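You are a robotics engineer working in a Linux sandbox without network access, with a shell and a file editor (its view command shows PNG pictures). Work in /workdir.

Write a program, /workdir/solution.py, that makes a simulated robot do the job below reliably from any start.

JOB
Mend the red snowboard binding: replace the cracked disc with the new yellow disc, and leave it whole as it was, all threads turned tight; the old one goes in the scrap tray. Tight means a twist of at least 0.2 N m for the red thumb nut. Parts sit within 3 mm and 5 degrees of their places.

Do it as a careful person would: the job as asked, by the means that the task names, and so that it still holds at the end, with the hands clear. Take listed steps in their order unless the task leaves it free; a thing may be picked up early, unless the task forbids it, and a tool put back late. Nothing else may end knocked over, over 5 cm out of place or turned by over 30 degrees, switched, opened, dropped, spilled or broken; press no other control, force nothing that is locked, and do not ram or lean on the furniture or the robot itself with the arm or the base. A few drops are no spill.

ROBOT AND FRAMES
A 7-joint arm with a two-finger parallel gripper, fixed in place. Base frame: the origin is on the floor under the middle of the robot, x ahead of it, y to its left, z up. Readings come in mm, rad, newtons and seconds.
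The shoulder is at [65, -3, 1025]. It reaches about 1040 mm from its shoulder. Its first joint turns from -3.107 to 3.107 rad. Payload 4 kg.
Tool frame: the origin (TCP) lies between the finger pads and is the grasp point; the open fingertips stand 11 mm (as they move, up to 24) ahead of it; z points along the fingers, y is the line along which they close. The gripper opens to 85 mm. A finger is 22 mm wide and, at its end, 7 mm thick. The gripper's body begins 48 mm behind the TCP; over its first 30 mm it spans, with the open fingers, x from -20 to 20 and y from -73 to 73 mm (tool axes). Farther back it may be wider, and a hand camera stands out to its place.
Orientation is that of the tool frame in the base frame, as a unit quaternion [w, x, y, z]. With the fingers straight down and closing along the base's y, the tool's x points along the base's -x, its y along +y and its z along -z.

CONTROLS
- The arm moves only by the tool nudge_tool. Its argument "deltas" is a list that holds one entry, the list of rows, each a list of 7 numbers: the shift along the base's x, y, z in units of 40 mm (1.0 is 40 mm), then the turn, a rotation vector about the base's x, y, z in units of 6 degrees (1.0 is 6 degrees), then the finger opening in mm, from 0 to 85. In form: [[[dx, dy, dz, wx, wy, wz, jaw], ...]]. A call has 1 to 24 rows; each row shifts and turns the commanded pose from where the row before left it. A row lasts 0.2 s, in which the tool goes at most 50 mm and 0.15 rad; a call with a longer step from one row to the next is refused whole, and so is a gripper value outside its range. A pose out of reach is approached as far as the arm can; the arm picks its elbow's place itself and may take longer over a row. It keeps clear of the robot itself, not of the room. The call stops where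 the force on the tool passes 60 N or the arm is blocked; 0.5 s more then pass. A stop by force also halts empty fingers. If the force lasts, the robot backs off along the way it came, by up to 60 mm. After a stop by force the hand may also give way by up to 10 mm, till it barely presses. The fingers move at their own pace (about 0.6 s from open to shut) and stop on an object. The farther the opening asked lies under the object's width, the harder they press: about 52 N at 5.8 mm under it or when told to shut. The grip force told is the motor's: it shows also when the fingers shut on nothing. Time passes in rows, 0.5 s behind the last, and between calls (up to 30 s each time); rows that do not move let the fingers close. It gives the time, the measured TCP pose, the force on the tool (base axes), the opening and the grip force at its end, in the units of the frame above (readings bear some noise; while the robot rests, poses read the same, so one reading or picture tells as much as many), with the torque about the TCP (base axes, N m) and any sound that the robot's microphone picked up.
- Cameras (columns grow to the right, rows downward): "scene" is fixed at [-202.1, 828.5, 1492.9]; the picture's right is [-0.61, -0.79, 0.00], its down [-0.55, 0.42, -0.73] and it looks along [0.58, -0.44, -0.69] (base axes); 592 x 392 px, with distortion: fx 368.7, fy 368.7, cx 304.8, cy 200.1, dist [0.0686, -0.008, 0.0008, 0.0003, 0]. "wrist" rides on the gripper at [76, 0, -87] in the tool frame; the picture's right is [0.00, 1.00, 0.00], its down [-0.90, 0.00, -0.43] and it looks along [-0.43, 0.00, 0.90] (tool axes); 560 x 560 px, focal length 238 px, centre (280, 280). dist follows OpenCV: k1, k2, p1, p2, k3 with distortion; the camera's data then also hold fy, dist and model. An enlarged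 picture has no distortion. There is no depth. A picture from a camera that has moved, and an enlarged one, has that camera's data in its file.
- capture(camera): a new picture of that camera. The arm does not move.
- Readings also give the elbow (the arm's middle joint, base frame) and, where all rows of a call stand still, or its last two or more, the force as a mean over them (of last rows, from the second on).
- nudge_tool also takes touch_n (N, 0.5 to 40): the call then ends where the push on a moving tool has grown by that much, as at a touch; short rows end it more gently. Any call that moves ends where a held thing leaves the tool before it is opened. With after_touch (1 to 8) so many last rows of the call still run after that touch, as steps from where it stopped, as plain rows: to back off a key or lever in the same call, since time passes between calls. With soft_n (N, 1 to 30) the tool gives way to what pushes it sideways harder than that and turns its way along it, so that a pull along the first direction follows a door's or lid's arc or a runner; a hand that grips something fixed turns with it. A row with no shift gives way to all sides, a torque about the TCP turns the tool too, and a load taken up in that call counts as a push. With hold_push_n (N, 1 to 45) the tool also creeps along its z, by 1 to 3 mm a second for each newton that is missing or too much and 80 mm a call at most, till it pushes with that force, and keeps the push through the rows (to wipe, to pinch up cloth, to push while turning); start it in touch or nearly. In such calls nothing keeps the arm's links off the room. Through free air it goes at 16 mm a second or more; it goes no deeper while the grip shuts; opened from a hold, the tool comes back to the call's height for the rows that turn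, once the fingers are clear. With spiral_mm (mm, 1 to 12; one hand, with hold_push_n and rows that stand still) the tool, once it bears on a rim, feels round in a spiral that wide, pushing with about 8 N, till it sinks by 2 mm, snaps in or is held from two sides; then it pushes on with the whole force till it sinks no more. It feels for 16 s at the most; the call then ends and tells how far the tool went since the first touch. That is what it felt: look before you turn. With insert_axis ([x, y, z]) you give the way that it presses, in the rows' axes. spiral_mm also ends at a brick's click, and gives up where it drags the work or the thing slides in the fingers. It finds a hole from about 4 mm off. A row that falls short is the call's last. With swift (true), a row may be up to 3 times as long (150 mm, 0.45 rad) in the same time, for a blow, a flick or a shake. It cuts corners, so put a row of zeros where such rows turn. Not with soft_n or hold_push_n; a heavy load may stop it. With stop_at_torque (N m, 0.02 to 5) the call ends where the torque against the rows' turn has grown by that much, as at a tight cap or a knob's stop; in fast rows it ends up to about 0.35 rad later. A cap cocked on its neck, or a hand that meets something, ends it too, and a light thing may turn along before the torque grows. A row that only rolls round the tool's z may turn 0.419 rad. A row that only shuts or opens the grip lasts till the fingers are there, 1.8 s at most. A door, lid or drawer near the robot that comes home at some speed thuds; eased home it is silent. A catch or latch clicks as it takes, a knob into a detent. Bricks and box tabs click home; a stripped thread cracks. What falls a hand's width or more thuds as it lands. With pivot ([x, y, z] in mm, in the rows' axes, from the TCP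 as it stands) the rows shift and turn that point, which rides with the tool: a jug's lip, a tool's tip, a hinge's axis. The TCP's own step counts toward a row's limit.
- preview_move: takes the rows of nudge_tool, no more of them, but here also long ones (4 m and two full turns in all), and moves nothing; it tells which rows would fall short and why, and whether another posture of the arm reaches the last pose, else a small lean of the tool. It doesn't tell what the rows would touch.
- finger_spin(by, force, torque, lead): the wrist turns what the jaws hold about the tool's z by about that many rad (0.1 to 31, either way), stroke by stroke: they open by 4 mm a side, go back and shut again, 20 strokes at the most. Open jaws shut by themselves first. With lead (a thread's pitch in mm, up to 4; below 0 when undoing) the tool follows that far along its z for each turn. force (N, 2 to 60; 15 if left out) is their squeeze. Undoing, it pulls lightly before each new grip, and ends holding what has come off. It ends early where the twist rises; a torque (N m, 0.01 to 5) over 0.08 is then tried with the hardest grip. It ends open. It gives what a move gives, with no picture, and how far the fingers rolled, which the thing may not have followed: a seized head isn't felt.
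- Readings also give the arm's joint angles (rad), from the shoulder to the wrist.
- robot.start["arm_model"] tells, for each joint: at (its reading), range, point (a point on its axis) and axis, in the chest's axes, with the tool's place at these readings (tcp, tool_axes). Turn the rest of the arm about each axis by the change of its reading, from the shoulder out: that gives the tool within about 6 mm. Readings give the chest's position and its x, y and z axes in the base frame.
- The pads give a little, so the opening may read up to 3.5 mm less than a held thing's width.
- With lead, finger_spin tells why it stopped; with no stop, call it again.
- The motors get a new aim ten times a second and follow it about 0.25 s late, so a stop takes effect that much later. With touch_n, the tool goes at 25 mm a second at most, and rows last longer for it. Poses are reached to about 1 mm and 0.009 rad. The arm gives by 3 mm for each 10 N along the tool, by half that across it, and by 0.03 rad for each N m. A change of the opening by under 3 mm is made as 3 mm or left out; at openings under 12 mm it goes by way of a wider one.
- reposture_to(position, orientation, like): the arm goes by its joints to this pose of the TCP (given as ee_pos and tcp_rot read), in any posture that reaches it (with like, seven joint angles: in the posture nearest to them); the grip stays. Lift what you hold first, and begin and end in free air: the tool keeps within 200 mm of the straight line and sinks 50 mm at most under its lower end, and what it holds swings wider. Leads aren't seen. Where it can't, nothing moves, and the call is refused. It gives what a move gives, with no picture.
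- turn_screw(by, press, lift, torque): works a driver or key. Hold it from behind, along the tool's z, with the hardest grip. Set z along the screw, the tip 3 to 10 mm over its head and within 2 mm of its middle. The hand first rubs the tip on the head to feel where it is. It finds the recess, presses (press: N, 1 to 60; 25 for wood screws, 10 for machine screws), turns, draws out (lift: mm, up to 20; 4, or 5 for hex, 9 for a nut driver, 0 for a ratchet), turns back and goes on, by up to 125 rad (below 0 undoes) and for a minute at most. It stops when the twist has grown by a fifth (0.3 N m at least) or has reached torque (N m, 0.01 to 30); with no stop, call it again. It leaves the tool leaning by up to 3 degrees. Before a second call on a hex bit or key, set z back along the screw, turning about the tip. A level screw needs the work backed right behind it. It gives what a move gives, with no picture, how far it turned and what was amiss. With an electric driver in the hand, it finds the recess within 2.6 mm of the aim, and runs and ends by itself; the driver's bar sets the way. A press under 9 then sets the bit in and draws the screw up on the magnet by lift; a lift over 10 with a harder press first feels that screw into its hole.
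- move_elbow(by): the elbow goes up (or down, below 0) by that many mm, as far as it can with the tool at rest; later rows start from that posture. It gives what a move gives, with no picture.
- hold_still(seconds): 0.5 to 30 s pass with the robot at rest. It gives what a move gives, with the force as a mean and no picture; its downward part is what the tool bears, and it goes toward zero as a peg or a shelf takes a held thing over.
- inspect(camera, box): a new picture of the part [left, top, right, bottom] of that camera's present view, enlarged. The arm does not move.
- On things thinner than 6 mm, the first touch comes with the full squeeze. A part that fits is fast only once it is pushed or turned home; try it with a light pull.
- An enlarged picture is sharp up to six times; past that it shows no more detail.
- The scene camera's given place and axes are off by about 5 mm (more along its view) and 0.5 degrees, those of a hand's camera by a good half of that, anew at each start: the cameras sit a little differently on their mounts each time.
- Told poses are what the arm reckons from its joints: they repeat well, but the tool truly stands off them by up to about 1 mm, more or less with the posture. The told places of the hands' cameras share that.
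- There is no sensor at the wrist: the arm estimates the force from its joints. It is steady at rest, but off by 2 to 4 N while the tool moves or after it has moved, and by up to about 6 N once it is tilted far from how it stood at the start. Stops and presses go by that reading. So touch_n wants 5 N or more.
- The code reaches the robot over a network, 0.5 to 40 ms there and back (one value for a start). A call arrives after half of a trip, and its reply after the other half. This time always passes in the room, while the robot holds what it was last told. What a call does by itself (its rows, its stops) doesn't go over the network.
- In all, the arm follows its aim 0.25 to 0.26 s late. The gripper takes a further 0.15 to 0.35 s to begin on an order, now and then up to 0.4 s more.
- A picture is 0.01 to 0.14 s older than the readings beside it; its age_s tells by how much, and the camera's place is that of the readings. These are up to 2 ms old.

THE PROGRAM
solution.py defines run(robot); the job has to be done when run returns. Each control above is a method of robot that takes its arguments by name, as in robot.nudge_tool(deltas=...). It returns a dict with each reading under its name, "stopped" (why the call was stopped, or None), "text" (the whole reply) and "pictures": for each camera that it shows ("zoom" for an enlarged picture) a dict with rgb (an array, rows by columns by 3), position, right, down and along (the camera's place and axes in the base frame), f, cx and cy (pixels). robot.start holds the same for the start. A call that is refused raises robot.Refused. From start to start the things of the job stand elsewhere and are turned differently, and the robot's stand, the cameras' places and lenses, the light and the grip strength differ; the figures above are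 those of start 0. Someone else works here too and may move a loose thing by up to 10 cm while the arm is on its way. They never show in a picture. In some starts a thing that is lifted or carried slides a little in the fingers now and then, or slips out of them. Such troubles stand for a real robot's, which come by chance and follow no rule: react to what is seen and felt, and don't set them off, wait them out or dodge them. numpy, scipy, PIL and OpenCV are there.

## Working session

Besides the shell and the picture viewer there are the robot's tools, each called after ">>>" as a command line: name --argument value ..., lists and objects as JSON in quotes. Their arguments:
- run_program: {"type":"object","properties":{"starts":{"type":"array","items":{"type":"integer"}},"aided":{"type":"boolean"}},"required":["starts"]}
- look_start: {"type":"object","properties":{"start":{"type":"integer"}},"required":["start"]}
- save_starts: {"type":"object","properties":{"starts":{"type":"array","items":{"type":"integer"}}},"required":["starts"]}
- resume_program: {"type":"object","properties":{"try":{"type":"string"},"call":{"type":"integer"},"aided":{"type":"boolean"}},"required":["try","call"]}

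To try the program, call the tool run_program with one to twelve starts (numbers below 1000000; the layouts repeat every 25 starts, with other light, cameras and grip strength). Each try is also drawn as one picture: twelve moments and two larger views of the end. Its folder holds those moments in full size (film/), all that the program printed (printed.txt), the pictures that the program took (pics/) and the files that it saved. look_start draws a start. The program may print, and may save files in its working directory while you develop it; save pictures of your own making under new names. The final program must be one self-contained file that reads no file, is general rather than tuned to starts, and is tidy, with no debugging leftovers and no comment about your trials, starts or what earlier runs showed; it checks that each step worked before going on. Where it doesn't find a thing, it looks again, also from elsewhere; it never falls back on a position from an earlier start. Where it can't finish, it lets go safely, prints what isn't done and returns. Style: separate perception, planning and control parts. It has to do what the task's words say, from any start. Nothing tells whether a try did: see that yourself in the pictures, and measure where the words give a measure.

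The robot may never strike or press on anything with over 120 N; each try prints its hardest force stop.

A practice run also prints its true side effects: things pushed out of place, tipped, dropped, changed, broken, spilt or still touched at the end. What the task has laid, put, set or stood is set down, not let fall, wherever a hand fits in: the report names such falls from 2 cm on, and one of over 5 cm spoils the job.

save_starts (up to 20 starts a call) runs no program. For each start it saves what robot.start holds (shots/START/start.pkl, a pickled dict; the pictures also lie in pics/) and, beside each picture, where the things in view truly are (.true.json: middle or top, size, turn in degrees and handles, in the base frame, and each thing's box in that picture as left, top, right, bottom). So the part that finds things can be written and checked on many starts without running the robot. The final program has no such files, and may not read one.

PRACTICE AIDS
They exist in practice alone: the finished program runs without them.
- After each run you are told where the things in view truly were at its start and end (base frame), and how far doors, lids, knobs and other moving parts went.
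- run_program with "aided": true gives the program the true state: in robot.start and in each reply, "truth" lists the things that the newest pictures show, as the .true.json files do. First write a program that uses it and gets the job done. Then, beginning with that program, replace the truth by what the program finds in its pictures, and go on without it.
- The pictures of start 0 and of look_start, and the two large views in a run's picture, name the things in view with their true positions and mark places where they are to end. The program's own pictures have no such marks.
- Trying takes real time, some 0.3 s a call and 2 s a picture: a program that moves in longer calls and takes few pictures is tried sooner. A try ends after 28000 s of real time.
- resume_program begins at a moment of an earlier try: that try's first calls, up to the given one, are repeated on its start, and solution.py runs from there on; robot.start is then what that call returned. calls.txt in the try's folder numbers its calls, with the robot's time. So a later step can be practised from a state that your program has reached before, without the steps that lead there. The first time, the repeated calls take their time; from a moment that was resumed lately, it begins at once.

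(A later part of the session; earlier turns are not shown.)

```bash
cd /workdir; cat src/f_plan.py src/g_arm.py
```

```text
# ================================================================ planning

UPPER_ARM, FOREARM, WRIST_TO_TCP = 420.7, 314.5, 309.5
LONGEST_SPAN, EASY_SPAN, WIDEST_TWIST, STEEPEST_LEAN = 726.0, 705.0, 160.0, 70.0
STAND_OFF, TIP_ANGLE = 45.0, 100.0
CARD_FOOT, CARD_LEAN = 180.0, 0.55
TABLE_SIDE = 160.0      # how far from the middle line things may be set down
CLEARINGS = ([(x, y, 0) for x, y in ((0, 135), (0, -160), (-15, -120), (-15, -200), (65, -160), (60, 110))]
             + [(x, y, TABLE) for x, y in ((132, 20), (-132, 20), (132, -160), (-80, 345), (20, 360), (110, 335))])
Transfer = namedtuple("Transfer", "grip goal cost")


def lean_and_facing(pose):
    """Splits a tool's orientation into a lean away from straight down and a heading."""
    lean = unit((pose[1, 2], -pose[0, 2], 0)) * tilt_of(pose @ DOWNWARD)
    return lean, heading((spin(-lean) @ pose)[:3, 0])


class Reach:
    """What the arm can do from its post, a point on its first joint's axis level with the shoulder."""

    def __init__(self, post):
        self.post = post

    def outward(self, point):
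        return heading(np.subtract(point, self.post))

    def twist(self, tool):
        """How far the camera is turned from pointing away from the robot."""
        return wrap(lean_and_facing(tool)[1] - self.outward(apply(tool, (0, 0, -WRIST_TO_TCP))))

    def strain(self, tool):
        """0 for an easy pose, more for an awkward one, infinite for one out of reach."""
        wrist = apply(tool, (0, 0, -WRIST_TO_TCP)) - self.post
        span = length(wrist)
        if (not 280 < span < LONGEST_SPAN or length(wrist[:2]) < 170 or tilt_of(tool @ DOWNWARD) > STEEPEST_LEAN
                or abs(self.twist(tool)) > WIDEST_TWIST + 2):
            return np.inf
        slope = np.arcsin(wrist[2] / span) - np.arccos((span ** 2 + FOREARM ** 2 - UPPER_ARM ** 2) / (2 * span * FOREARM))
        forearm = np.append(unit(wrist[:2]) * np.cos(slope), np.sin(slope))
        bend = np.degrees(np.arccos(np.clip(forearm @ tool[:3, 2], -1, 1)))
        return max(span - EASY_SPAN, 12 - bend, 0) / 4 + abs(self.twist(tool)) / 60 if bend < 111 else np.inf

    def route(self, start, goal, step):
        """Poses from start to goal, turning the way round that the last joint allows."""
        (lean, facing), (goal_lean, goal_facing) = lean_and_facing(start), lean_and_facing(goal)
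        turn = wrap(goal_facing - facing)
        if abs(turn) > 10:
            turn += 360 * round((self.twist(goal) - self.twist(start) - turn) / 360)
        offset = goal[:3, 3] - start[:3, 3]
        count = int(max(length(offset) / step, (abs(turn) + length(goal_lean - lean)) / 8)) + 1
        return [shift(*start[:3, 3] + t * offset) @ spin(lean + t * (goal_lean - lean))
                @ hand_pose((0, 0, 0), facing + t * turn) for t in np.arange(1, count + 1) / count]

    def elbow_sag(self, tool, elbow):
        """How far the elbow lies under the highest place it could have."""
        axis = unit(apply(tool, (0, 0, -WRIST_TO_TCP)) - self.post)
        spoke = elbow - self.post - axis * (axis @ (elbow - self.post))
        return length(spoke) * length(axis[:2]) - spoke[2]

    def viewpoints(self, mount, point, distance, angles):
        """Tool poses in reach that look at a point; an angle is the camera's turn off outward and its pitch."""
        for side, pitch in angles:
            tool = hand_pose((0, 0, 0), self.outward(point) + side, pitch + tilt_of(mount))
            tool = shift(*point - apply(tool @ mount, (0, 0, distance))) @ tool
            if self.strain(tool) < np.inf:
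                yield tool


class Room:
    """The space that a set of placed meshes leaves free."""

    CELL, CELLS = 4.0, 500

    def __init__(self, bodies):
        self.points = np.vstack([apply(pose, mesh.cloud) for mesh, pose in bodies])
        self.skyline = lru_cache(self.skyline)

    @cached_property
    def tree(self):
        return cKDTree(self.points)

    @cached_property
    def heights(self):
        heights = np.full((self.CELLS, self.CELLS), TABLE, np.float32)
        np.maximum.at(heights, self.cells(self.points), self.points[:, 2])
        return heights

    def cells(self, points):
        return tuple(np.clip(points[:, :2] / self.CELL + self.CELLS / 2, 0, self.CELLS - 1).astype(int).T)

    def skyline(self, margin):
        """For each cell, the height of the highest thing within the margin."""
        return cv2.dilate(self.heights, np.ones((2 * int(margin / self.CELL) + 1,) * 2, np.uint8))

    def admits(self, points, gap):
        return points[:, 2].min() > TABLE + gap and self.misses(points, gap)

    def misses(self, points, gap):
        low = points[points[:, 2] < self.skyline(gap + self.CELL)[self.cells(points)] + gap]
        return np.isinf(self.tree.query(low, distance_upper_bound=gap)[0]).all()

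    def safe_height(self, poses, points, margin, headroom):
        """How high these poses' origins must lie for points that ride on them to pass over everything."""
        heights = self.skyline(margin)
        needed = [-np.inf]
        for pose in poses:
            placed = apply(pose, points)
            lift = (heights[self.cells(placed)] + headroom - placed[:, 2]).max()
            if lift > 0:
                needed.append(pose[2, 3] + lift)
        return max(needed)


class Planner:
    """Chooses grips and ways."""

    def __init__(self, bench, reach):
        self.bench, self.reach, self.wrist = bench, reach, wrist_mesh().cloud[::6]
        self.last_room = None, None

    def room(self, without):
        """The free space as it is now, but for one part."""
        bodies = self.bench.bodies(without)
        key = [(id(mesh), pose.tobytes()) for mesh, pose in bodies]
        if key != self.last_room[0]:
            self.last_room = key, Room(bodies)
        return self.last_room[1]

    def hand(self, jaw):
        return np.vstack([hand_mesh(round(jaw)).cloud, self.wrist])

    def way(self, start, goal, jaws, load=None, hold=None):
        """Corners of a way over everything, as low as is safe, while the opening goes from one of `jaws` to the other.

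        `load` is a part held with the tool at `hold`.
        """
        room = self.room(load)
        hand = np.vstack([self.hand(jaw)[::5] for jaw in {*jaws, sum(jaws) / 2}])
        riders = [(hand, 9, 9), (apply(inv(hold), load.mesh.cloud), 9, load.slack)] if load else [(hand, 14, 14)]
        across, along, _ = goal[:3, 3] - start[:3, 3]
        bends = [[shift(across, 0, 0) @ start], [shift(0, along, 0) @ start]] if load and min(abs(across), abs(along)) > 40 else []
        ways = []
        for bend in [[]] + bends:
            corners = [start, *bend, goal]
            poses = [start] + [pose for leg in zip(corners, corners[1:]) for pose in self.reach.route(*leg, 10)]
            height = max(room.safe_height(poses, *rider) for rider in riders)
            over = [raised(corner, max(height - corner[2, 3], 0)) for corner in corners]
            ways.append((max(height, 0) + 8 * len(bend), over if height > start[2, 3] else over[1:]))
        corners = min(ways, key=lambda way: way[0])[1]
        return corners + [goal] * bool(corners[-1][2, 3] > goal[2, 3])

    def viewpoints(self, mount, point, distance, angles, load=None):
        """Poses in reach that look at a point and keep clear of things and of the card behind them."""
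        room, hand = self.room(load), self.hand(85)[::5]
        for farther in (0, 40, 80):
            for tool in self.reach.viewpoints(mount, point, distance + farther, angles):
                x, _, z = apply(tool, hand).T
                if room.safe_height([tool], hand, 20, 20) == -np.inf and np.all(x < CARD_FOOT + CARD_LEAN * (z - TABLE)):
                    yield tool

    def two_viewpoints(self, mount, point, distance, angles, load=None):
        """Poses that look at a point from two sides, if it can be with nothing in front of it."""
        room, tools = self.room(load), list(self.viewpoints(mount, point, distance, angles, load))
        tools = [tool for tool in tools if room.misses(np.linspace(point, (tool @ mount)[:3, 3], 60)[4:], 10)] or tools
        rays = [(tool @ mount)[:3, 2] for tool in tools]
        return tools[:1] + [tool for _, tool in ranked([max(ray @ rays[0], 0.9) for ray in rays[1:]], tools[1:])[:1]]

    def strain(self, tool, lift):
        strain = self.reach.strain(tool)
        if strain < np.inf:
            strain = max(strain, self.reach.strain(raised(tool, lift)), self.reach.strain(backed(tool, STAND_OFF)))
        return strain

    def has_room(self, room, tool, grip):
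        """Whether the open hand can come to this pose and shut there."""
        return (room.admits(apply(tool, hand_mesh(round(grip.width)).cloud), 1.1) and room.admits(apply(tool, self.wrist), 7)
                and all(room.admits(apply(backed(tool, back), self.hand(grip.opening)), 1.5) for back in (0, 20, STAND_OFF)))

    def would_hook(self, part):
        """Whether a part that is lifted from where it lies would catch a loose one."""
        loose = [(other.mesh, other.pose) for other in self.bench.neighbours(part)]
        swept = np.vstack([apply(raised(part.pose, height), part.mesh.cloud) for height in range(10, 100, 5)])
        return bool(loose) and not Room(loose).misses(swept, 2.5)

    def suits(self, room, part, pose, grip):
        return self.strain(pose @ grip.pose, part.entry + 10) < np.inf and self.has_room(room, pose @ grip.pose, grip)

    def can_carry(self, room, part, pose, goal, grip):
        """Whether a part held in this grip can be carried from a pose to a goal and let go there."""
        return self.has_room(room, goal @ grip.pose, grip) and all(self.reach.strain(corner) < np.inf for corner in self.way(
            raised(pose @ grip.pose, 12), raised(goal @ grip.pose, 12), (grip.width,) * 2, part, grip.pose))

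    def transfer(self, part, pose, goals, grips, held=False):
        """The easiest of the grips with which a part can be brought from a pose to one of the goals, or None."""
        room, best, lift = self.room(part), Transfer(None, None, np.inf), part.entry + 10
        firsts = [grip.cost + (0 if held else self.strain(pose @ grip.pose, lift)) for grip in grips]
        ways = [length(apply(goal - pose, part.mesh.middle)) / 50 for goal in goals]
        for first, grip in ranked(firsts, grips):
            if first + min(ways, default=np.inf) < best.cost - 1 and (held or self.has_room(room, pose @ grip.pose, grip)):
                costs = [first + way + self.strain(goal @ grip.pose, lift) for way, goal in zip(ways, goals)]
                for cost, goal in ranked(costs, goals):
                    if cost < best.cost and self.can_carry(room, part, pose, goal, grip):
                        best = Transfer(grip, goal, cost)
        return best if best.grip else None

    def places(self, part, pose):
        """Free places for a part, with the side down that is down in this pose."""
        room, places = self.room(part), []
        for turn in yaws(360, 30):
            points = apply(turn @ pose, part.mesh.cloud[::3])
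            foot = np.append((points.min(0) + points.max(0))[:2] / 2, apply(pose, part.mesh.points)[:, 2].min())
            for clearing in CLEARINGS:
                placed = points + clearing - foot
                if (np.abs(placed[:, 0]).max() < (TABLE_SIDE if clearing[2] else BOARD_SIDE)
                        and room.admits(placed + (0, 0, 11), 8)):
                    places.append(shift(*clearing - foot) @ turn @ pose)
        return places

    def stands(self, part):
        """Free places for a part that is upright."""
        if part is self.bench.highback:
            room = self.room(part)
            return [pose for pose in edge_stands() if room.admits(apply(raised(pose, 9), part.mesh.cloud), 3.5)]
        return [part.park] * (part.park is not None) + self.places(part, HOME)

    def fitting(self, part, grips):
        """The grips in which the hand meets the part with nothing but its pads."""
        itself = Room([(part.mesh, HOME)])
        return [grip for grip in grips
                if all(itself.misses(apply(backed(grip.pose, back), self.hand(jaw)), 1.5)
                       for back, jaw in ((0, grip.width + 8), (0, grip.opening), (15, grip.opening), (30, grip.opening)))]

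    def tipping(self, part, grips):
        """For a part that lies upside down: a transfer that tips it a little past its side."""
        room = self.room(part)
        for grip in sorted(grips, key=lambda grip: grip.cost / 5 + abs(tilt_of(part.pose @ grip.pose @ DOWNWARD) - 55)):
            hinge = (part.pose @ grip.pose)[:3, 1]
            for tipped in (spin(sign * TIP_ANGLE * hinge) @ part.pose for sign in (1, -1)):
                if (abs(hinge[2]) < 0.2 and tilt_of(tipped @ grip.pose @ DOWNWARD) < STEEPEST_LEAN
                        and self.suits(room, part, part.pose, grip)):
                    transfer = self.transfer(part, part.pose, self.places(part, tipped), [grip])
                    if transfer:
                        return transfer
        return None

    def stopover(self, part, goals):
        """For a part that lies awkwardly: a transfer that stands it up, or else one that lays it more handily."""
        room, grips = self.room(part), part.grips + self.fitting(part, part.spare_grips)
        stands = [pose for pose in self.stands(part) if self.transfer(part, pose, goals, part.grips)]
        transfer = self.transfer(part, part.pose, stands, grips)
        if transfer is None and tilt_of(part.pose) > 115:
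            transfer = self.tipping(part, grips)
        if transfer is None:
            righting = [grip for grip in grips if any(self.suits(room, part, pose, grip) for pose in stands)]
            places = self.places(part, part.pose)
            handy = [pose for pose in places if self.transfer(part, pose, stands, righting)]
            elsewhere = [pose for pose in places if apart(pose, part.pose, part.mesh.middle)[0] > 30]
            transfer = self.transfer(part, part.pose, handy, grips) or self.transfer(part, part.pose, elsewhere, grips)
        return transfer
# ================================================================ control: the arm

class Arm:
    """Moves the tool and keeps the latest readings, all in the frame `self.frame`."""

    GIVE = np.array([0.15, 0.15, 0.3])      # mm per newton, in the tool's axes

    def __init__(self, robot):
        self.robot, self.frame, self.reply = robot, HOME, robot.start
        self.reach = Reach(np.add(self.reply["chest position"], (60, 0, 0)))
        self.aim, self.jaw, self.sounds = self.tool, 85.0, []

    @property
    def tool(self):
        pose = shift(*self.reply["ee_pos"])
        pose[:3, :3] = Rotation.from_quat(np.roll(self.reply["tcp_rot"], -1)).as_matrix()
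        return inv(self.frame) @ pose

    @property
    def force(self):
        return self.frame[:3, :3].T @ self.reply["wrist_force"]

    @property
    def width(self):
        return float(self.reply["grip_width"])

    def reframe(self, frame):
        """Go over to a frame given in the present one."""
        self.frame, self.aim = self.frame @ frame, inv(frame) @ self.aim
        self.reach.post = apply(inv(frame), self.reach.post)

    def note(self, reply):
        """Take in a reply; returns why the call ended early, or None."""
        self.reply = reply
        self.sounds += [line for line in reply["text"].splitlines() if line.startswith("heard")]
        if reply["stopped"]:
            self.aim = self.tool
            if "left the tool" in reply["stopped"]:
                raise Slipped
        return reply["stopped"]

    def heard(self, sound):
        return any(sound in line for line in self.sounds)

    def send(self, poses, **options):
        """Run through the poses; returns why that ended early, or None."""
        for first in range(0, len(poses), 24):
            rows = []
            for pose in poses[first:first + 24]:
                offset, turn = pose[:3, 3] - self.aim[:3, 3], rotvec(pose @ inv(self.aim))
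                rows.append([*self.frame[:3, :3] @ offset / 40, *self.frame[:3, :3] @ turn / 6, self.jaw])
                self.aim = pose
            stopped = self.note(self.robot.nudge_tool(deltas=[np.array(rows).tolist()], **options))
            if stopped:
                return stopped
        return None

    def move(self, goal, step=20.0, **options):
        return self.send(self.reach.route(self.aim, goal, step), **options)

    def rest(self, rows=2, **options):
        return self.send([self.aim] * rows, **options)

    def set_jaw(self, opening):
        self.jaw = float(opening)
        self.rest(1)

    def travel(self, corners, step):
        """Go through free air by way of these poses."""
        poses = []
        for start, corner in zip([self.aim] + corners, corners):
            poses += self.reach.route(start, corner, step) + [corner]
        if self.send(poses):
            self.move(raised(self.aim, 20))
            raise Trouble("something is in the arm's way")
        sag = self.reach.elbow_sag(self.tool, apply(inv(self.frame), self.reply["elbow"]))
        if sag > 30:
            self.note(self.robot.move_elbow(by=float(sag - 5)))
        if not within(self.tool, self.aim, 3, 2):
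            self.settle(corners[-1])

    def settle(self, goal):
        """Come to a pose nearby in free air as exactly as the arm can."""
        self.move(goal)
        for _ in range(3):
            self.rest(1)
            if within(self.tool, goal, 0.45, 0.3):
                break
            error = inv(goal) @ self.tool
            self.aim = goal @ screw(np.append(error[:3, 3], rotvec(error)) * (1 if apart(self.tool, goal)[0] > 2 else 0.75))
            self.move(goal)

    def feel(self, goal, force=7):
        """Go slowly toward a pose till something is touched; returns how far short of it the tool is."""
        self.move(goal, 4, touch_n=force)
        return apart(self.tool, goal)[0]

    def ease(self):
        """Give way till the tool no longer presses or pulls."""
        for _ in range(4):
            if length(self.force) < 6:
                break
            self.move(self.aim @ shift(*self.GIVE * (self.force @ self.aim[:3, :3])))
        self.aim = self.tool

    def press(self, most=50):
        """Push down ever harder till something snaps home; returns whether it did."""
        for wanted in (22, 32, 42, most, most, most):
            if self.heard("snap") or self.force[2] > most - 3:
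                break
            if self.move(raised(self.aim, -max(wanted - self.force[2], 3) * 0.3), 3):
                break
        self.ease()
        return self.heard("snap")

    def is_held_down(self):
        """Try with a light pull whether what the fingers hold is fast."""
        start, height = self.aim, self.tool[2, 3]
        self.move(raised(start, 5))
        if self.tool[2, 3] > height + 2.5:
            return False
        self.move(start)
        return True

    def roll_to(self, twist, rise=0.0, **options):
        """Roll the upright tool about its own axis to that twist, rising by `rise` first."""
        start, turn = raised(self.aim, rise), twist - self.reach.twist(self.aim)
        count = int(abs(turn) / 22) + 1
        return self.send([start] + [start @ rot_z(-turn * k / count) for k in range(1, count + 1)], **options)

    def tighten(self, torque):
        """Turn what lies between the fingers clockwise to that torque; returns whether it was reached."""
        for _ in range(4):
            self.note(self.robot.finger_spin(by=15, force=30, torque=torque, lead=PITCH))
            self.aim, self.jaw = self.tool, self.width
            if "torque asked for" in self.reply["text"]:
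                return True
        return False
```

```bash
cd /workdir; sed -n 1,290p src/h_job.py
```

```text
# ================================================================ control: looking, holding and carrying

BENCH_LEVEL = 770.0     # a first guess; the pictures and a touch tell the true height
LOOKOUTS = [(60, 380), (130, 170), (0, 0), (130, -180), (-110, -180), (-110, 170), (100, 560), (0, -400)]
STRAIGHT_ON = [(0, -5), (0, -20), (0, 10), (0, 20), (0, 30)]
FROM_ASIDE = np.array([(sign * side, pitch) for side, pitch in ((55, -20), (55, 15), (100, -20), (25, 25), (10, 35), (10, -30),
                                                                (100, 20), (55, -38), (55, 38)) for sign in (1, -1)])


def on_table(points):
    return (points[..., 0] > -200) & (points[..., 0] < 340) & (points[..., 1] > -500) & (points[..., 1] < 650)


class Worker:
    """Finds parts, takes them, carries them and sets them down, and deals with what goes wrong in that."""

    def __init__(self, robot):
        self.arm, self.bench = Arm(robot), Bench()
        self.reach, self.eyes = self.arm.reach, Eyes(self.arm)
        self.planner = Planner(self.bench, self.reach)
        self.load = self.grip = self.hold = self.source = None

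    # ---------------------------------------------------------------- moving

    def go(self, goal, jaw=None):
        """Take the tool to a pose, over whatever lies between; an empty hand opens to `jaw` on the way."""
        if jaw is not None and not self.load:
            self.arm.jaw = jaw
        jaws = self.arm.width, self.arm.width if self.load else self.arm.jaw
        corners = self.planner.way(self.arm.aim, goal, jaws, self.load, self.hold)
        self.arm.travel(corners, 25 if self.load else 36)
        self.follow()

    def follow(self):
        """Check that the load is still in the fingers, and note where that puts it."""
        if self.load:
            self.load.pose = self.arm.tool @ inv(self.hold)
            if self.arm.width < max(self.grip.width - 12, 2.5):
                raise Slipped

    def face(self, point, distance, angles=STRAIGHT_ON):
        """Aim the hand camera at a point, if the arm can."""
        tool = next(self.planner.viewpoints(self.eyes.mount, np.array(point, float), distance, angles, self.load), None)
        if tool is not None:
            self.go(tool, 85)
        return tool is not None

    def touch(self, point, doubt):
        """How far over a point the surface lies, felt with the shut fingers from `doubt` above."""
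        tool = raised(hand_pose(point, lean_and_facing(self.arm.aim)[1]), tip_reach(0))
        self.go(raised(tool, doubt), 0)
        for _ in range(3):
            self.arm.feel(raised(tool, -0.55 * doubt))
            height = self.arm.tool[2, 3] - tool[2, 3]
            if height < doubt / 2:
                break
        self.arm.move(raised(self.arm.tool, 30))
        return height

    # ---------------------------------------------------------------- the first look

    def survey(self):
        """Find the binding, make it the frame of all that follows, and calibrate the hand camera on it."""
        whole = joined([(part.mesh, part.pose) for part in self.bench.binding])
        self.arm.reframe(self.spot_binding(whole))
        self.arm.travel([raised(self.arm.aim, max(260 - self.arm.aim[2, 3], 0))], 36)
        side, views = np.sign(self.reach.twist(self.arm.aim)) or 1, []
        for turn, distance, pitch in ((100 * side, 280, -5), (0, 240, -20), (-100 * side, 260, -5)):
            if not self.face((0, 0, 40), distance, [(turn, pitch), (turn, -5), (0.7 * turn, 5)]):
                raise Trouble("the binding is out of reach")
            views.append(self.eyes.wrist(whole.points, 12 if views else 50))
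            if len(views) == 1:
                self.reframe(recognise(views, whole, RED, [], whole.middle, [rot_z(yaw) for yaw in (-8, 0, 8)],
                                       [30, 30, 30, 0.05, 0.05, 9])[0], views)
        self.calibrate(whole, views, 0, 20)
        self.calibrate(whole, views, self.touch((0, -120, 0), 40), 0.01)
        self.eyes.balance = grey_balance(views, [(whole, HOME)])

    def spot_binding(self, whole):
        """The binding's rough pose, from the scene camera or else from a sweep of the hand camera."""
        def in_reach(points):
            return np.linalg.norm(points[..., :2] - self.reach.post[:2], axis=-1) < 900

        pose = find_binding(self.eyes.scene(), whole, BENCH_LEVEL, in_reach)
        first = self.reach.outward(self.arm.tool[:3, 3])
        for swing in (0, 25, 50, 25, 0, -25, -50):
            if pose is not None:
                return pose
            point = apply(shift(*self.reach.post[:2]) @ rot_z(first + swing), (560, 0, BENCH_LEVEL))
            self.arm.travel(list(self.reach.viewpoints(self.eyes.mount, point, 450, [(0, 10), (0, 20)]))[:1], 36)
            pose = find_binding(self.eyes.wrist(), whole, BENCH_LEVEL, in_reach)
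        raise Trouble("the red binding is nowhere to be seen")

    def reframe(self, frame, views):
        self.arm.reframe(frame)
        for view in views:
            view.pose, view.tool = inv(frame) @ view.pose, inv(frame) @ view.tool

    def calibrate(self, whole, views, level, doubt):
        pose, agreement, correction = fit(views, whole, shift(0, 0, level), [], [20, 20, doubt, 0.05, 0.05, 5], 10,
                                          pivot=shift(0, 0, level), camera_spread=[3, 3, 8, 0.5, 0.5, 0.5])
        if agreement < SURE:
            raise Trouble("the red binding does not look as it should")
        self.eyes.mount = self.eyes.mount @ correction
        self.reframe(shift(*pose[:3, 3]) @ rot_z(heading(pose[:3, 0])), views)

    # ---------------------------------------------------------------- finding parts

    def confirm(self, part, spread=ON_LEVEL, sure=SURE):
        """Look from here whether a part lies about where it was; if so, note its exact pose."""
        view, others = self.eyes.wrist(apply(part.pose, part.mesh.points), 20), self.bench.bodies(part)
        pose, agreement, _ = fit([view], part.mesh, part.pose, others, spread, min(part.mesh.radius / 3, 9))
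        if agreement > sure:
            part.note(pose, part.pose)
        return agreement > sure

    def look_at(self, part, spread=ON_LEVEL):
        return self.face(part.middle, 170 + part.mesh.radius) and self.confirm(part, spread)

    def locate(self, part):
        """Look at a part where it should be, and search for it if it is not there."""
        if not self.look_at(part):
            self.search(part)

    def sweep(self, part):
        """Look over the table, first where a part was last; yields the spots that have its colour."""
        last, tried = np.array(LOOKOUTS[0]) if part.pose is None else part.middle[:2], []
        part.pose, part.fast = None, False
        for place in [None] * bool(self.load) + [last] + sorted(LOOKOUTS, key=lambda place: length(last - place)):
            if place is None or self.face((*place, 0), 360):
                view, others = self.eyes.wrist(), self.bench.bodies()
                points = [first_met(view, others, point) for point in spots(view, part.mesh, part.material, others, -10, on_table)]
                for point in sorted(points, key=lambda point: length(point[:2] - last) // 220):
                    if all(length(point - other) > 15 for other in tried):
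                        tried.append(point)
                        yield point

    def find_tray(self):
        tray = self.bench.tray
        for point in self.sweep(tray):
            view = self.eyes.wrist([point], 1.5 * tray.mesh.radius)
            pose, agreement = recognise([view], tray.mesh, PALE, self.bench.bodies(), point, yaws(180),
                                        ON_LEVEL, TABLE + tray.mesh.middle[2])
            if agreement > SURE_OF_TRAY and on_table(pose[:3, 3]):
                tray.pose = pose
                return
        raise Trouble("the scrap tray is nowhere to be found")

    def search(self, part):
        """Find a part anew."""
        last = HOME if part.pose is None else part.pose
        if not any(self.examine(part, point) for point in self.sweep(part)):
            raise Trouble(f"the {part.name} is nowhere to be found")
        part.note(part.pose, last)

    def examine(self, part, point):
        """Look at a spot from two sides and see whether the part lies there."""
        views, angles = [], FROM_ASIDE * (-1 if self.reach.twist(self.arm.aim) < 0 else 1, 1)
        for tool in self.planner.two_viewpoints(self.eyes.mount, point, 190 + part.mesh.radius, angles, self.load):
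            self.go(tool, 85)
            views.append(self.eyes.wrist([point], 1.3 * part.mesh.radius + 20))
        if not views:
            return False
        evidence = views, part.mesh, part.material, self.bench.bodies(), point
        pose, agreement = recognise(*evidence, yaws(360, 8), UPRIGHT, tries=6)
        if agreement < CERTAIN:
            fallen, better = recognise_anyhow(*evidence)
            if better > agreement + 0.04:
                pose, agreement = fallen, better
        part.pose = pose if agreement > SURE else None
        return agreement > SURE

    def sight_load(self):
        """See how the load sits in the fingers now; returns whether it was seen there."""
        part, error = self.load, HOME
        if part.sighting and within(part.sighting[0], self.hold, 15, 12):
            error = part.sighting[1]
        view = self.eyes.wrist(apply(part.pose, part.mesh.points))
        self.follow()
        pose, agreement = find_in_hand(view, part.mesh, part.pose @ error, self.bench.bodies(part))
        if agreement > SURE_IN_HAND:
            self.hold = error @ inv(pose) @ view.tool
            self.follow()
        return agreement > SURE_IN_HAND

    def learn_sighting(self):
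        """While the load still sits in its place, see how far a fit from this side is off."""
        part = self.load
        view = self.eyes.wrist(apply(part.pose, part.mesh.points))
        pose, agreement = find_in_hand(view, part.mesh, part.pose, self.bench.bodies(part))
        if agreement > SURE_IN_HAND:
            part.sighting = self.hold, inv(part.pose) @ pose

    # ---------------------------------------------------------------- taking and setting down

    def take(self, part, transfer):
        """Shut the fingers on a part; False if it is not where the transfer was planned for."""
        grip, planned = transfer.grip, part.pose
        self.go(backed(part.pose @ grip.pose, STAND_OFF), grip.opening)
        if not part.fast:
            if not self.confirm(part):
                self.search(part)
            if not within(part.pose, planned, 8, 8, grip.pose[:3, 3]):
                return False
            self.go(backed(part.pose @ grip.pose, STAND_OFF), grip.opening)
        tool = part.pose @ grip.pose
        self.arm.settle(backed(tool, 35))
        if self.arm.feel(tool, 9) < 3 or self.arm.feel(tool, 12) < 3:
            self.arm.set_jaw(0)
            self.arm.rest()
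            if abs(self.arm.width - grip.width) < 4 and self.arm.width > 2.5:
                self.load, self.grip, self.hold, self.source = part, grip, inv(part.pose) @ self.arm.tool, part.pose
                return True
        self.let_go(grip.opening)
        part.mistrust(grip)
        self.search(part)
        return False

    def let_go(self, opening):
        self.load = None
        self.arm.ease()
        self.arm.set_jaw(opening)
        self.arm.move(backed(self.arm.aim, STAND_OFF), 15)

    def hover(self, goal, height):
        """Hold the load exactly over a goal, however it may have slid on the way."""
        self.go(raised(goal, height + self.load.slack - 3) @ self.hold)
        for _ in range(4):
            self.sight_load()
            if within(self.load.pose, raised(goal, height), 0.6, 0.5, self.load.mesh.middle):
                break
            if self.arm.feel(raised(goal, height) @ self.hold, 10) < 3:
                self.arm.settle(raised(goal, height) @ self.hold)
            self.follow()

    def set_down(self, goal):
        """Lower the load till it stands and let go; returns whether it stays so."""
        part = self.load
        self.go(raised(goal, part.slack + 3) @ self.hold)
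        self.sight_load()
        self.arm.feel(raised(goal, 8) @ self.hold, 10)
        for _ in range(3):
            self.arm.feel(raised(goal, -6) @ self.hold, 6)
            self.follow()
            if part.height_over(goal) < 4:
                part.pose = goal
                break
        self.let_go(self.grip.opening)
        if not self.confirm(part):
            self.locate(part)
        return within(part.pose, goal, 12, 12, part.mesh.middle)

    def lower_into(self, goal):
        """Feel the load into what takes it; returns whether it went in."""
        for _ in range(2):
            gap = self.arm.feel(raised(goal, -5) @ self.hold) - 5
            if gap < 3.5:
                break
        if gap > 3.5:
            self.arm.rest(5, hold_push_n=10, spiral_mm=3.5, insert_axis=[0, 0, -1])
            self.arm.ease()
        self.follow()
        return self.load.height_over(goal) < 3.5

    def click_home(self, goal):
        """Press the load into its place; returns whether it clicked."""
        part = self.load
        for yaw in (0, 0, 1.5, -1.5, 0):
            self.hover(about(apply(goal, part.mesh.middle), rot_z(yaw)) @ goal, part.entry + 4)
            self.arm.sounds.clear()
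            if self.lower_into(goal) and self.arm.press():
                part.pose, part.fast = goal, True
                self.let_go(self.grip.opening)
                return True
            self.arm.move(raised(self.arm.tool, part.entry + 6), 5)
        return self.put_aside()

    def carry_on(self, goals):
        """The goal to which the load can be brought most easily as it is held now, or None."""
        transfer = self.planner.transfer(self.load, self.load.pose, goals, [self.grip._replace(pose=self.hold)], held=True)
        return transfer and transfer.goal

    def put_aside(self):
        """Set the load down in a free place, or else where it was taken from."""
        goal = self.carry_on(self.planner.stands(self.load))
        self.set_down(self.source if goal is None else goal)
        return False

    def bring(self, part, goals, finish, free=None):
        """Take a part, `free` it and do `finish` with it at one of the goals; begin anew as often as that fails."""
```

```bash
cd /workdir; sed -n 290,540p src/h_job.py
```

```text
        """Take a part, `free` it and do `finish` with it at one of the goals; begin anew as often as that fails."""
        for _ in range(10):
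            direct = self.planner.transfer(part, part.pose, goals, part.grips)
            transfer = direct or self.planner.stopover(part, goals)
            if (transfer is None or self.planner.would_hook(part)) and self.make_room(part):
                continue
            if transfer is None:
                raise Trouble(f"the {part.name} lies where the hand cannot take it")
            try:
                if self.take(part, transfer) and (free or self.lift)(part):
                    if (finish if direct else self.set_down)(transfer.goal) and direct:
                        return
            except Slipped:
                part.pose = self.arm.tool @ inv(self.hold)
                self.let_go(self.grip.opening)
                self.search(part)
        raise Trouble(f"the {part.name} could not be brought to its place")

    def make_room(self, part):
        """Move away the nearest loose part that may be in the way; returns whether there was one."""
        for other in self.bench.neighbours(part):
            away = [pose for pose in self.planner.stands(other) if other.gap(part.middle, pose) > part.mesh.radius + 75]
            if self.planner.transfer(other, other.pose, away, other.grips):
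                self.bring(other, away, self.set_down)
                return True
        return False

    def lift(self, part):
        """Draw the load straight up out of whatever holds it; returns whether it came."""
        if part.fast:
            self.learn_sighting()
        start, rise, pace = self.arm.aim, 12, 6
        if part.is_over_home():
            rise, pace = max(max(part.entry + 4, 19) - part.height_over(part.home), rise), 3
        self.arm.sounds.clear()
        self.arm.move(raised(start, rise), pace)
        self.follow()
        if self.arm.tool[2, 3] > start[2, 3] + rise - 5 and (self.sight_load() or self.arm.heard("pop") or not part.fast):
            part.fast = False
            return True
        self.arm.ease()
        self.arm.feel(start)
        part.pose = start @ inv(self.hold)
        self.let_go(self.grip.opening)
        self.locate(part)
        return False

    def give_up(self):
        """Set down what is in the fingers and take the hand away."""
        try:
            if self.load:
                self.put_aside()
        except (Trouble, Slipped):
            if self.load:
                self.let_go(self.grip.opening)
        self.arm.move(raised(self.arm.tool, max(220 - self.arm.tool[2, 3], 0)), touch_n=15)


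# ================================================================ control: the job

NUT_TORQUE = 0.35
NUT_GRIP = 26.0     # height of the TCP over the underside of a nut that is turned


class Job(Worker):
    """The steps of the repair."""

    def steps(self):
        bench = self.bench
        clipped = [bench.strap, bench.highback, bench.footbed]
        yield "find the binding", self.survey
        yield "find the scrap tray", self.find_tray
        yield "find the yellow disc", partial(self.search, bench.new_disc)
        for part in clipped:
            yield f"take off the {part.name}", partial(self.bring, part, [part.park], self.set_down)
        yield "note how the baseplate lies", self.note_baseplate
        for nut in bench.nuts:
            yield "take off a thumb nut", partial(self.bring, nut, [nut.park], self.set_down, self.unscrew)
        yield "put the cracked disc in the scrap tray", self.scrap_old_disc
        yield "keep the baseplate in its place", self.straighten_baseplate
        yield "fit the yellow disc", partial(self.bring, bench.new_disc, [HOME, rot_z(180)], self.seat)
        yield "keep the baseplate straight", self.straighten_baseplate
        for nut in bench.nuts:
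            homes = [nut.home @ turn for turn in yaws(360, 30)]
            yield "tighten a thumb nut", partial(self.bring, nut, homes, self.screw_on, self.unscrew)
        yield "see how the baseplate lies", self.measure_baseplate
        for part in reversed(clipped):
            yield f"click the {part.name} home", partial(self.refit, part)
        yield "check the mended binding", self.check

    # ---------------------------------------------------------------- the baseplate, which is loose without the nuts

    def note_baseplate(self):
        """See how far a fit of the baseplate is off while it is still clamped."""
        plate = self.bench.baseplate
        self.locate(plate)
        plate.sighting, plate.pose = (HOME, plate.pose), HOME

    def measure_baseplate(self):
        plate = self.bench.baseplate
        self.locate(plate)
        plate.pose = plate.pose @ inv(plate.sighting[1])

    def straighten_baseplate(self):
        plate = self.bench.baseplate
        for _ in range(3):
            self.measure_baseplate()
            if within(plate.pose, HOME, 1.3, 2):
                return
            plate.fast = True
            self.bring(plate, [HOME], self.slide_to, lambda _: True)

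    def slide_to(self, goal):
        self.arm.feel(goal @ self.hold, 15)
        self.follow()
        self.let_go(self.grip.opening)
        return True

    # ---------------------------------------------------------------- the nuts

    def unscrew(self, nut):
        """Turn the nut in the fingers off its stud, if it is on one, and lift it."""
        if nut.is_over_home():
            self.hold = hand_pose((0, 0, NUT_GRIP), 0)
            for stroke in range(14):
                if stroke:
                    self.regrip(-WIDEST_TWIST)
                self.arm.roll_to(WIDEST_TWIST, 0.9)
                if (stroke > 4 or not nut.fast) and not self.arm.is_held_down():
                    break
            self.follow()
            nut.fast = False
        return self.lift(nut)

    def regrip(self, twist, point=None):
        """Open, roll back, and shut on the nut again, there or with the TCP at `point`."""
        self.arm.set_jaw(34)
        if point is not None:
            self.arm.settle(hand_pose(point, lean_and_facing(self.arm.aim)[1]))
        self.arm.roll_to(twist)
        self.arm.set_jaw(0)

    def start_thread(self, goal):
        """Set the nut on its stud and give it one stroke; returns whether the thread has taken it."""
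        nut = self.load
        goal = goal @ rot_z(self.reach.outward(goal[:3, 3]) + WIDEST_TWIST - lean_and_facing(goal @ self.hold)[1])
        self.hover(goal, nut.entry + 5)
        for _ in range(2):
            if self.arm.feel(raised(goal, nut.entry - 3) @ self.hold, 6) < 6:
                break
        start = raised(self.arm.aim, -1.5)
        self.arm.send([about(goal[:3, 3], rot_z(-angle)) @ start for angle in np.arange(0, 2 * WIDEST_TWIST + 1, 8)])
        return self.arm.is_held_down()

    def screw_on(self, goal):
        """Run the nut down its stud and tighten it; returns whether it got tight at the bottom."""
        nut = self.load
        if not any(self.start_thread(goal) for _ in range(3)):
            self.put_aside()
            nut.pose = nut.pose @ NUT_OVER      # its faces look alike, but only one takes the thread
            return False
        for stroke in range(6):
            self.regrip(WIDEST_TWIST, None if stroke else apply(goal, (0, 0, nut.entry - 0.5 + NUT_GRIP)))
            if self.arm.roll_to(-WIDEST_TWIST, -0.9, stop_at_torque=0.3):
                break
        tight = self.arm.tighten(NUT_TORQUE)
        nut.pose = goal
        self.let_go(self.grip.opening)
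        nut.fast = tight and self.touch(apply(goal, (0, 0, NUT_HEIGHT)), 12) < 2
        if not nut.fast:
            self.locate(nut)
        return nut.fast

    # ---------------------------------------------------------------- the discs

    def scrap_old_disc(self):
        tray, disc = self.bench.tray, self.bench.old_disc
        for _ in range(4):
            self.bring(disc, self.tray_places(), self.lay_in_tray)
            if not self.confirm(tray, sure=SURE_OF_TRAY):
                self.find_tray()
            if length(disc.middle - tray.middle) < 32:
                return
        raise Trouble("the cracked disc does not stay in the scrap tray")

    def tray_places(self):
        return [self.bench.tray.pose @ shift(0, 0, 3.5) @ turn for turn in yaws(360, 30)]

    def lay_in_tray(self, goal):
        """Bring the load over the tray, follow the tray if it has been moved, and set the load down."""
        tray = self.bench.tray
        for _ in range(3):
            self.go(raised(goal, 38) @ self.hold)
            if not self.confirm(tray, sure=SURE_OF_TRAY):
                self.find_tray()
            if length((tray.pose - goal)[:2, 3]) < 5:
                self.set_down(goal)
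                return True
            goal = self.carry_on(self.tray_places())
            if goal is None:
                break
        self.put_aside()
        return True

    def seat(self, goal):
        """Put the disc over the studs; returns whether it lies flat in the baseplate."""
        disc = self.load
        for _ in range(4):
            self.hover(goal, disc.entry + 4)
            if self.lower_into(goal):
                disc.pose = goal
                self.let_go(self.grip.opening)
                if not self.look_at(disc):
                    self.search(disc)
                seated = within(disc.pose, goal, 2.5, 4)
                disc.pose = goal if seated else disc.pose
                return seated
            self.arm.move(raised(self.arm.tool, 15))
        return self.put_aside()

    # ---------------------------------------------------------------- the parts that click in

    def refit(self, part):
        part.home = self.bench.baseplate.pose
        self.bring(part, [part.home], self.click_home)

    def check(self):
        """See that all stands as it should, with the hand well clear of it."""
        bench = self.bench
        for part in (bench.strap, bench.highback, bench.footbed):
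            if not (self.look_at(part) and within(part.pose, HOME, 3, 5, part.mesh.middle)):
                raise Trouble(f"the {part.name} is not seen in its place")


def run(robot):
    job = Job(robot)
    steps = list(job.steps())
    for done, (_, step) in enumerate(steps):
        try:
            step()
        except (Trouble, robot.Refused) as trouble:
            job.give_up()
            print(f"Stopped: {trouble}. Not done: " + "; ".join(name for name, _ in steps[done:]) + ".")
            return
    print("The binding is mended and the cracked disc lies in the scrap tray.")
```

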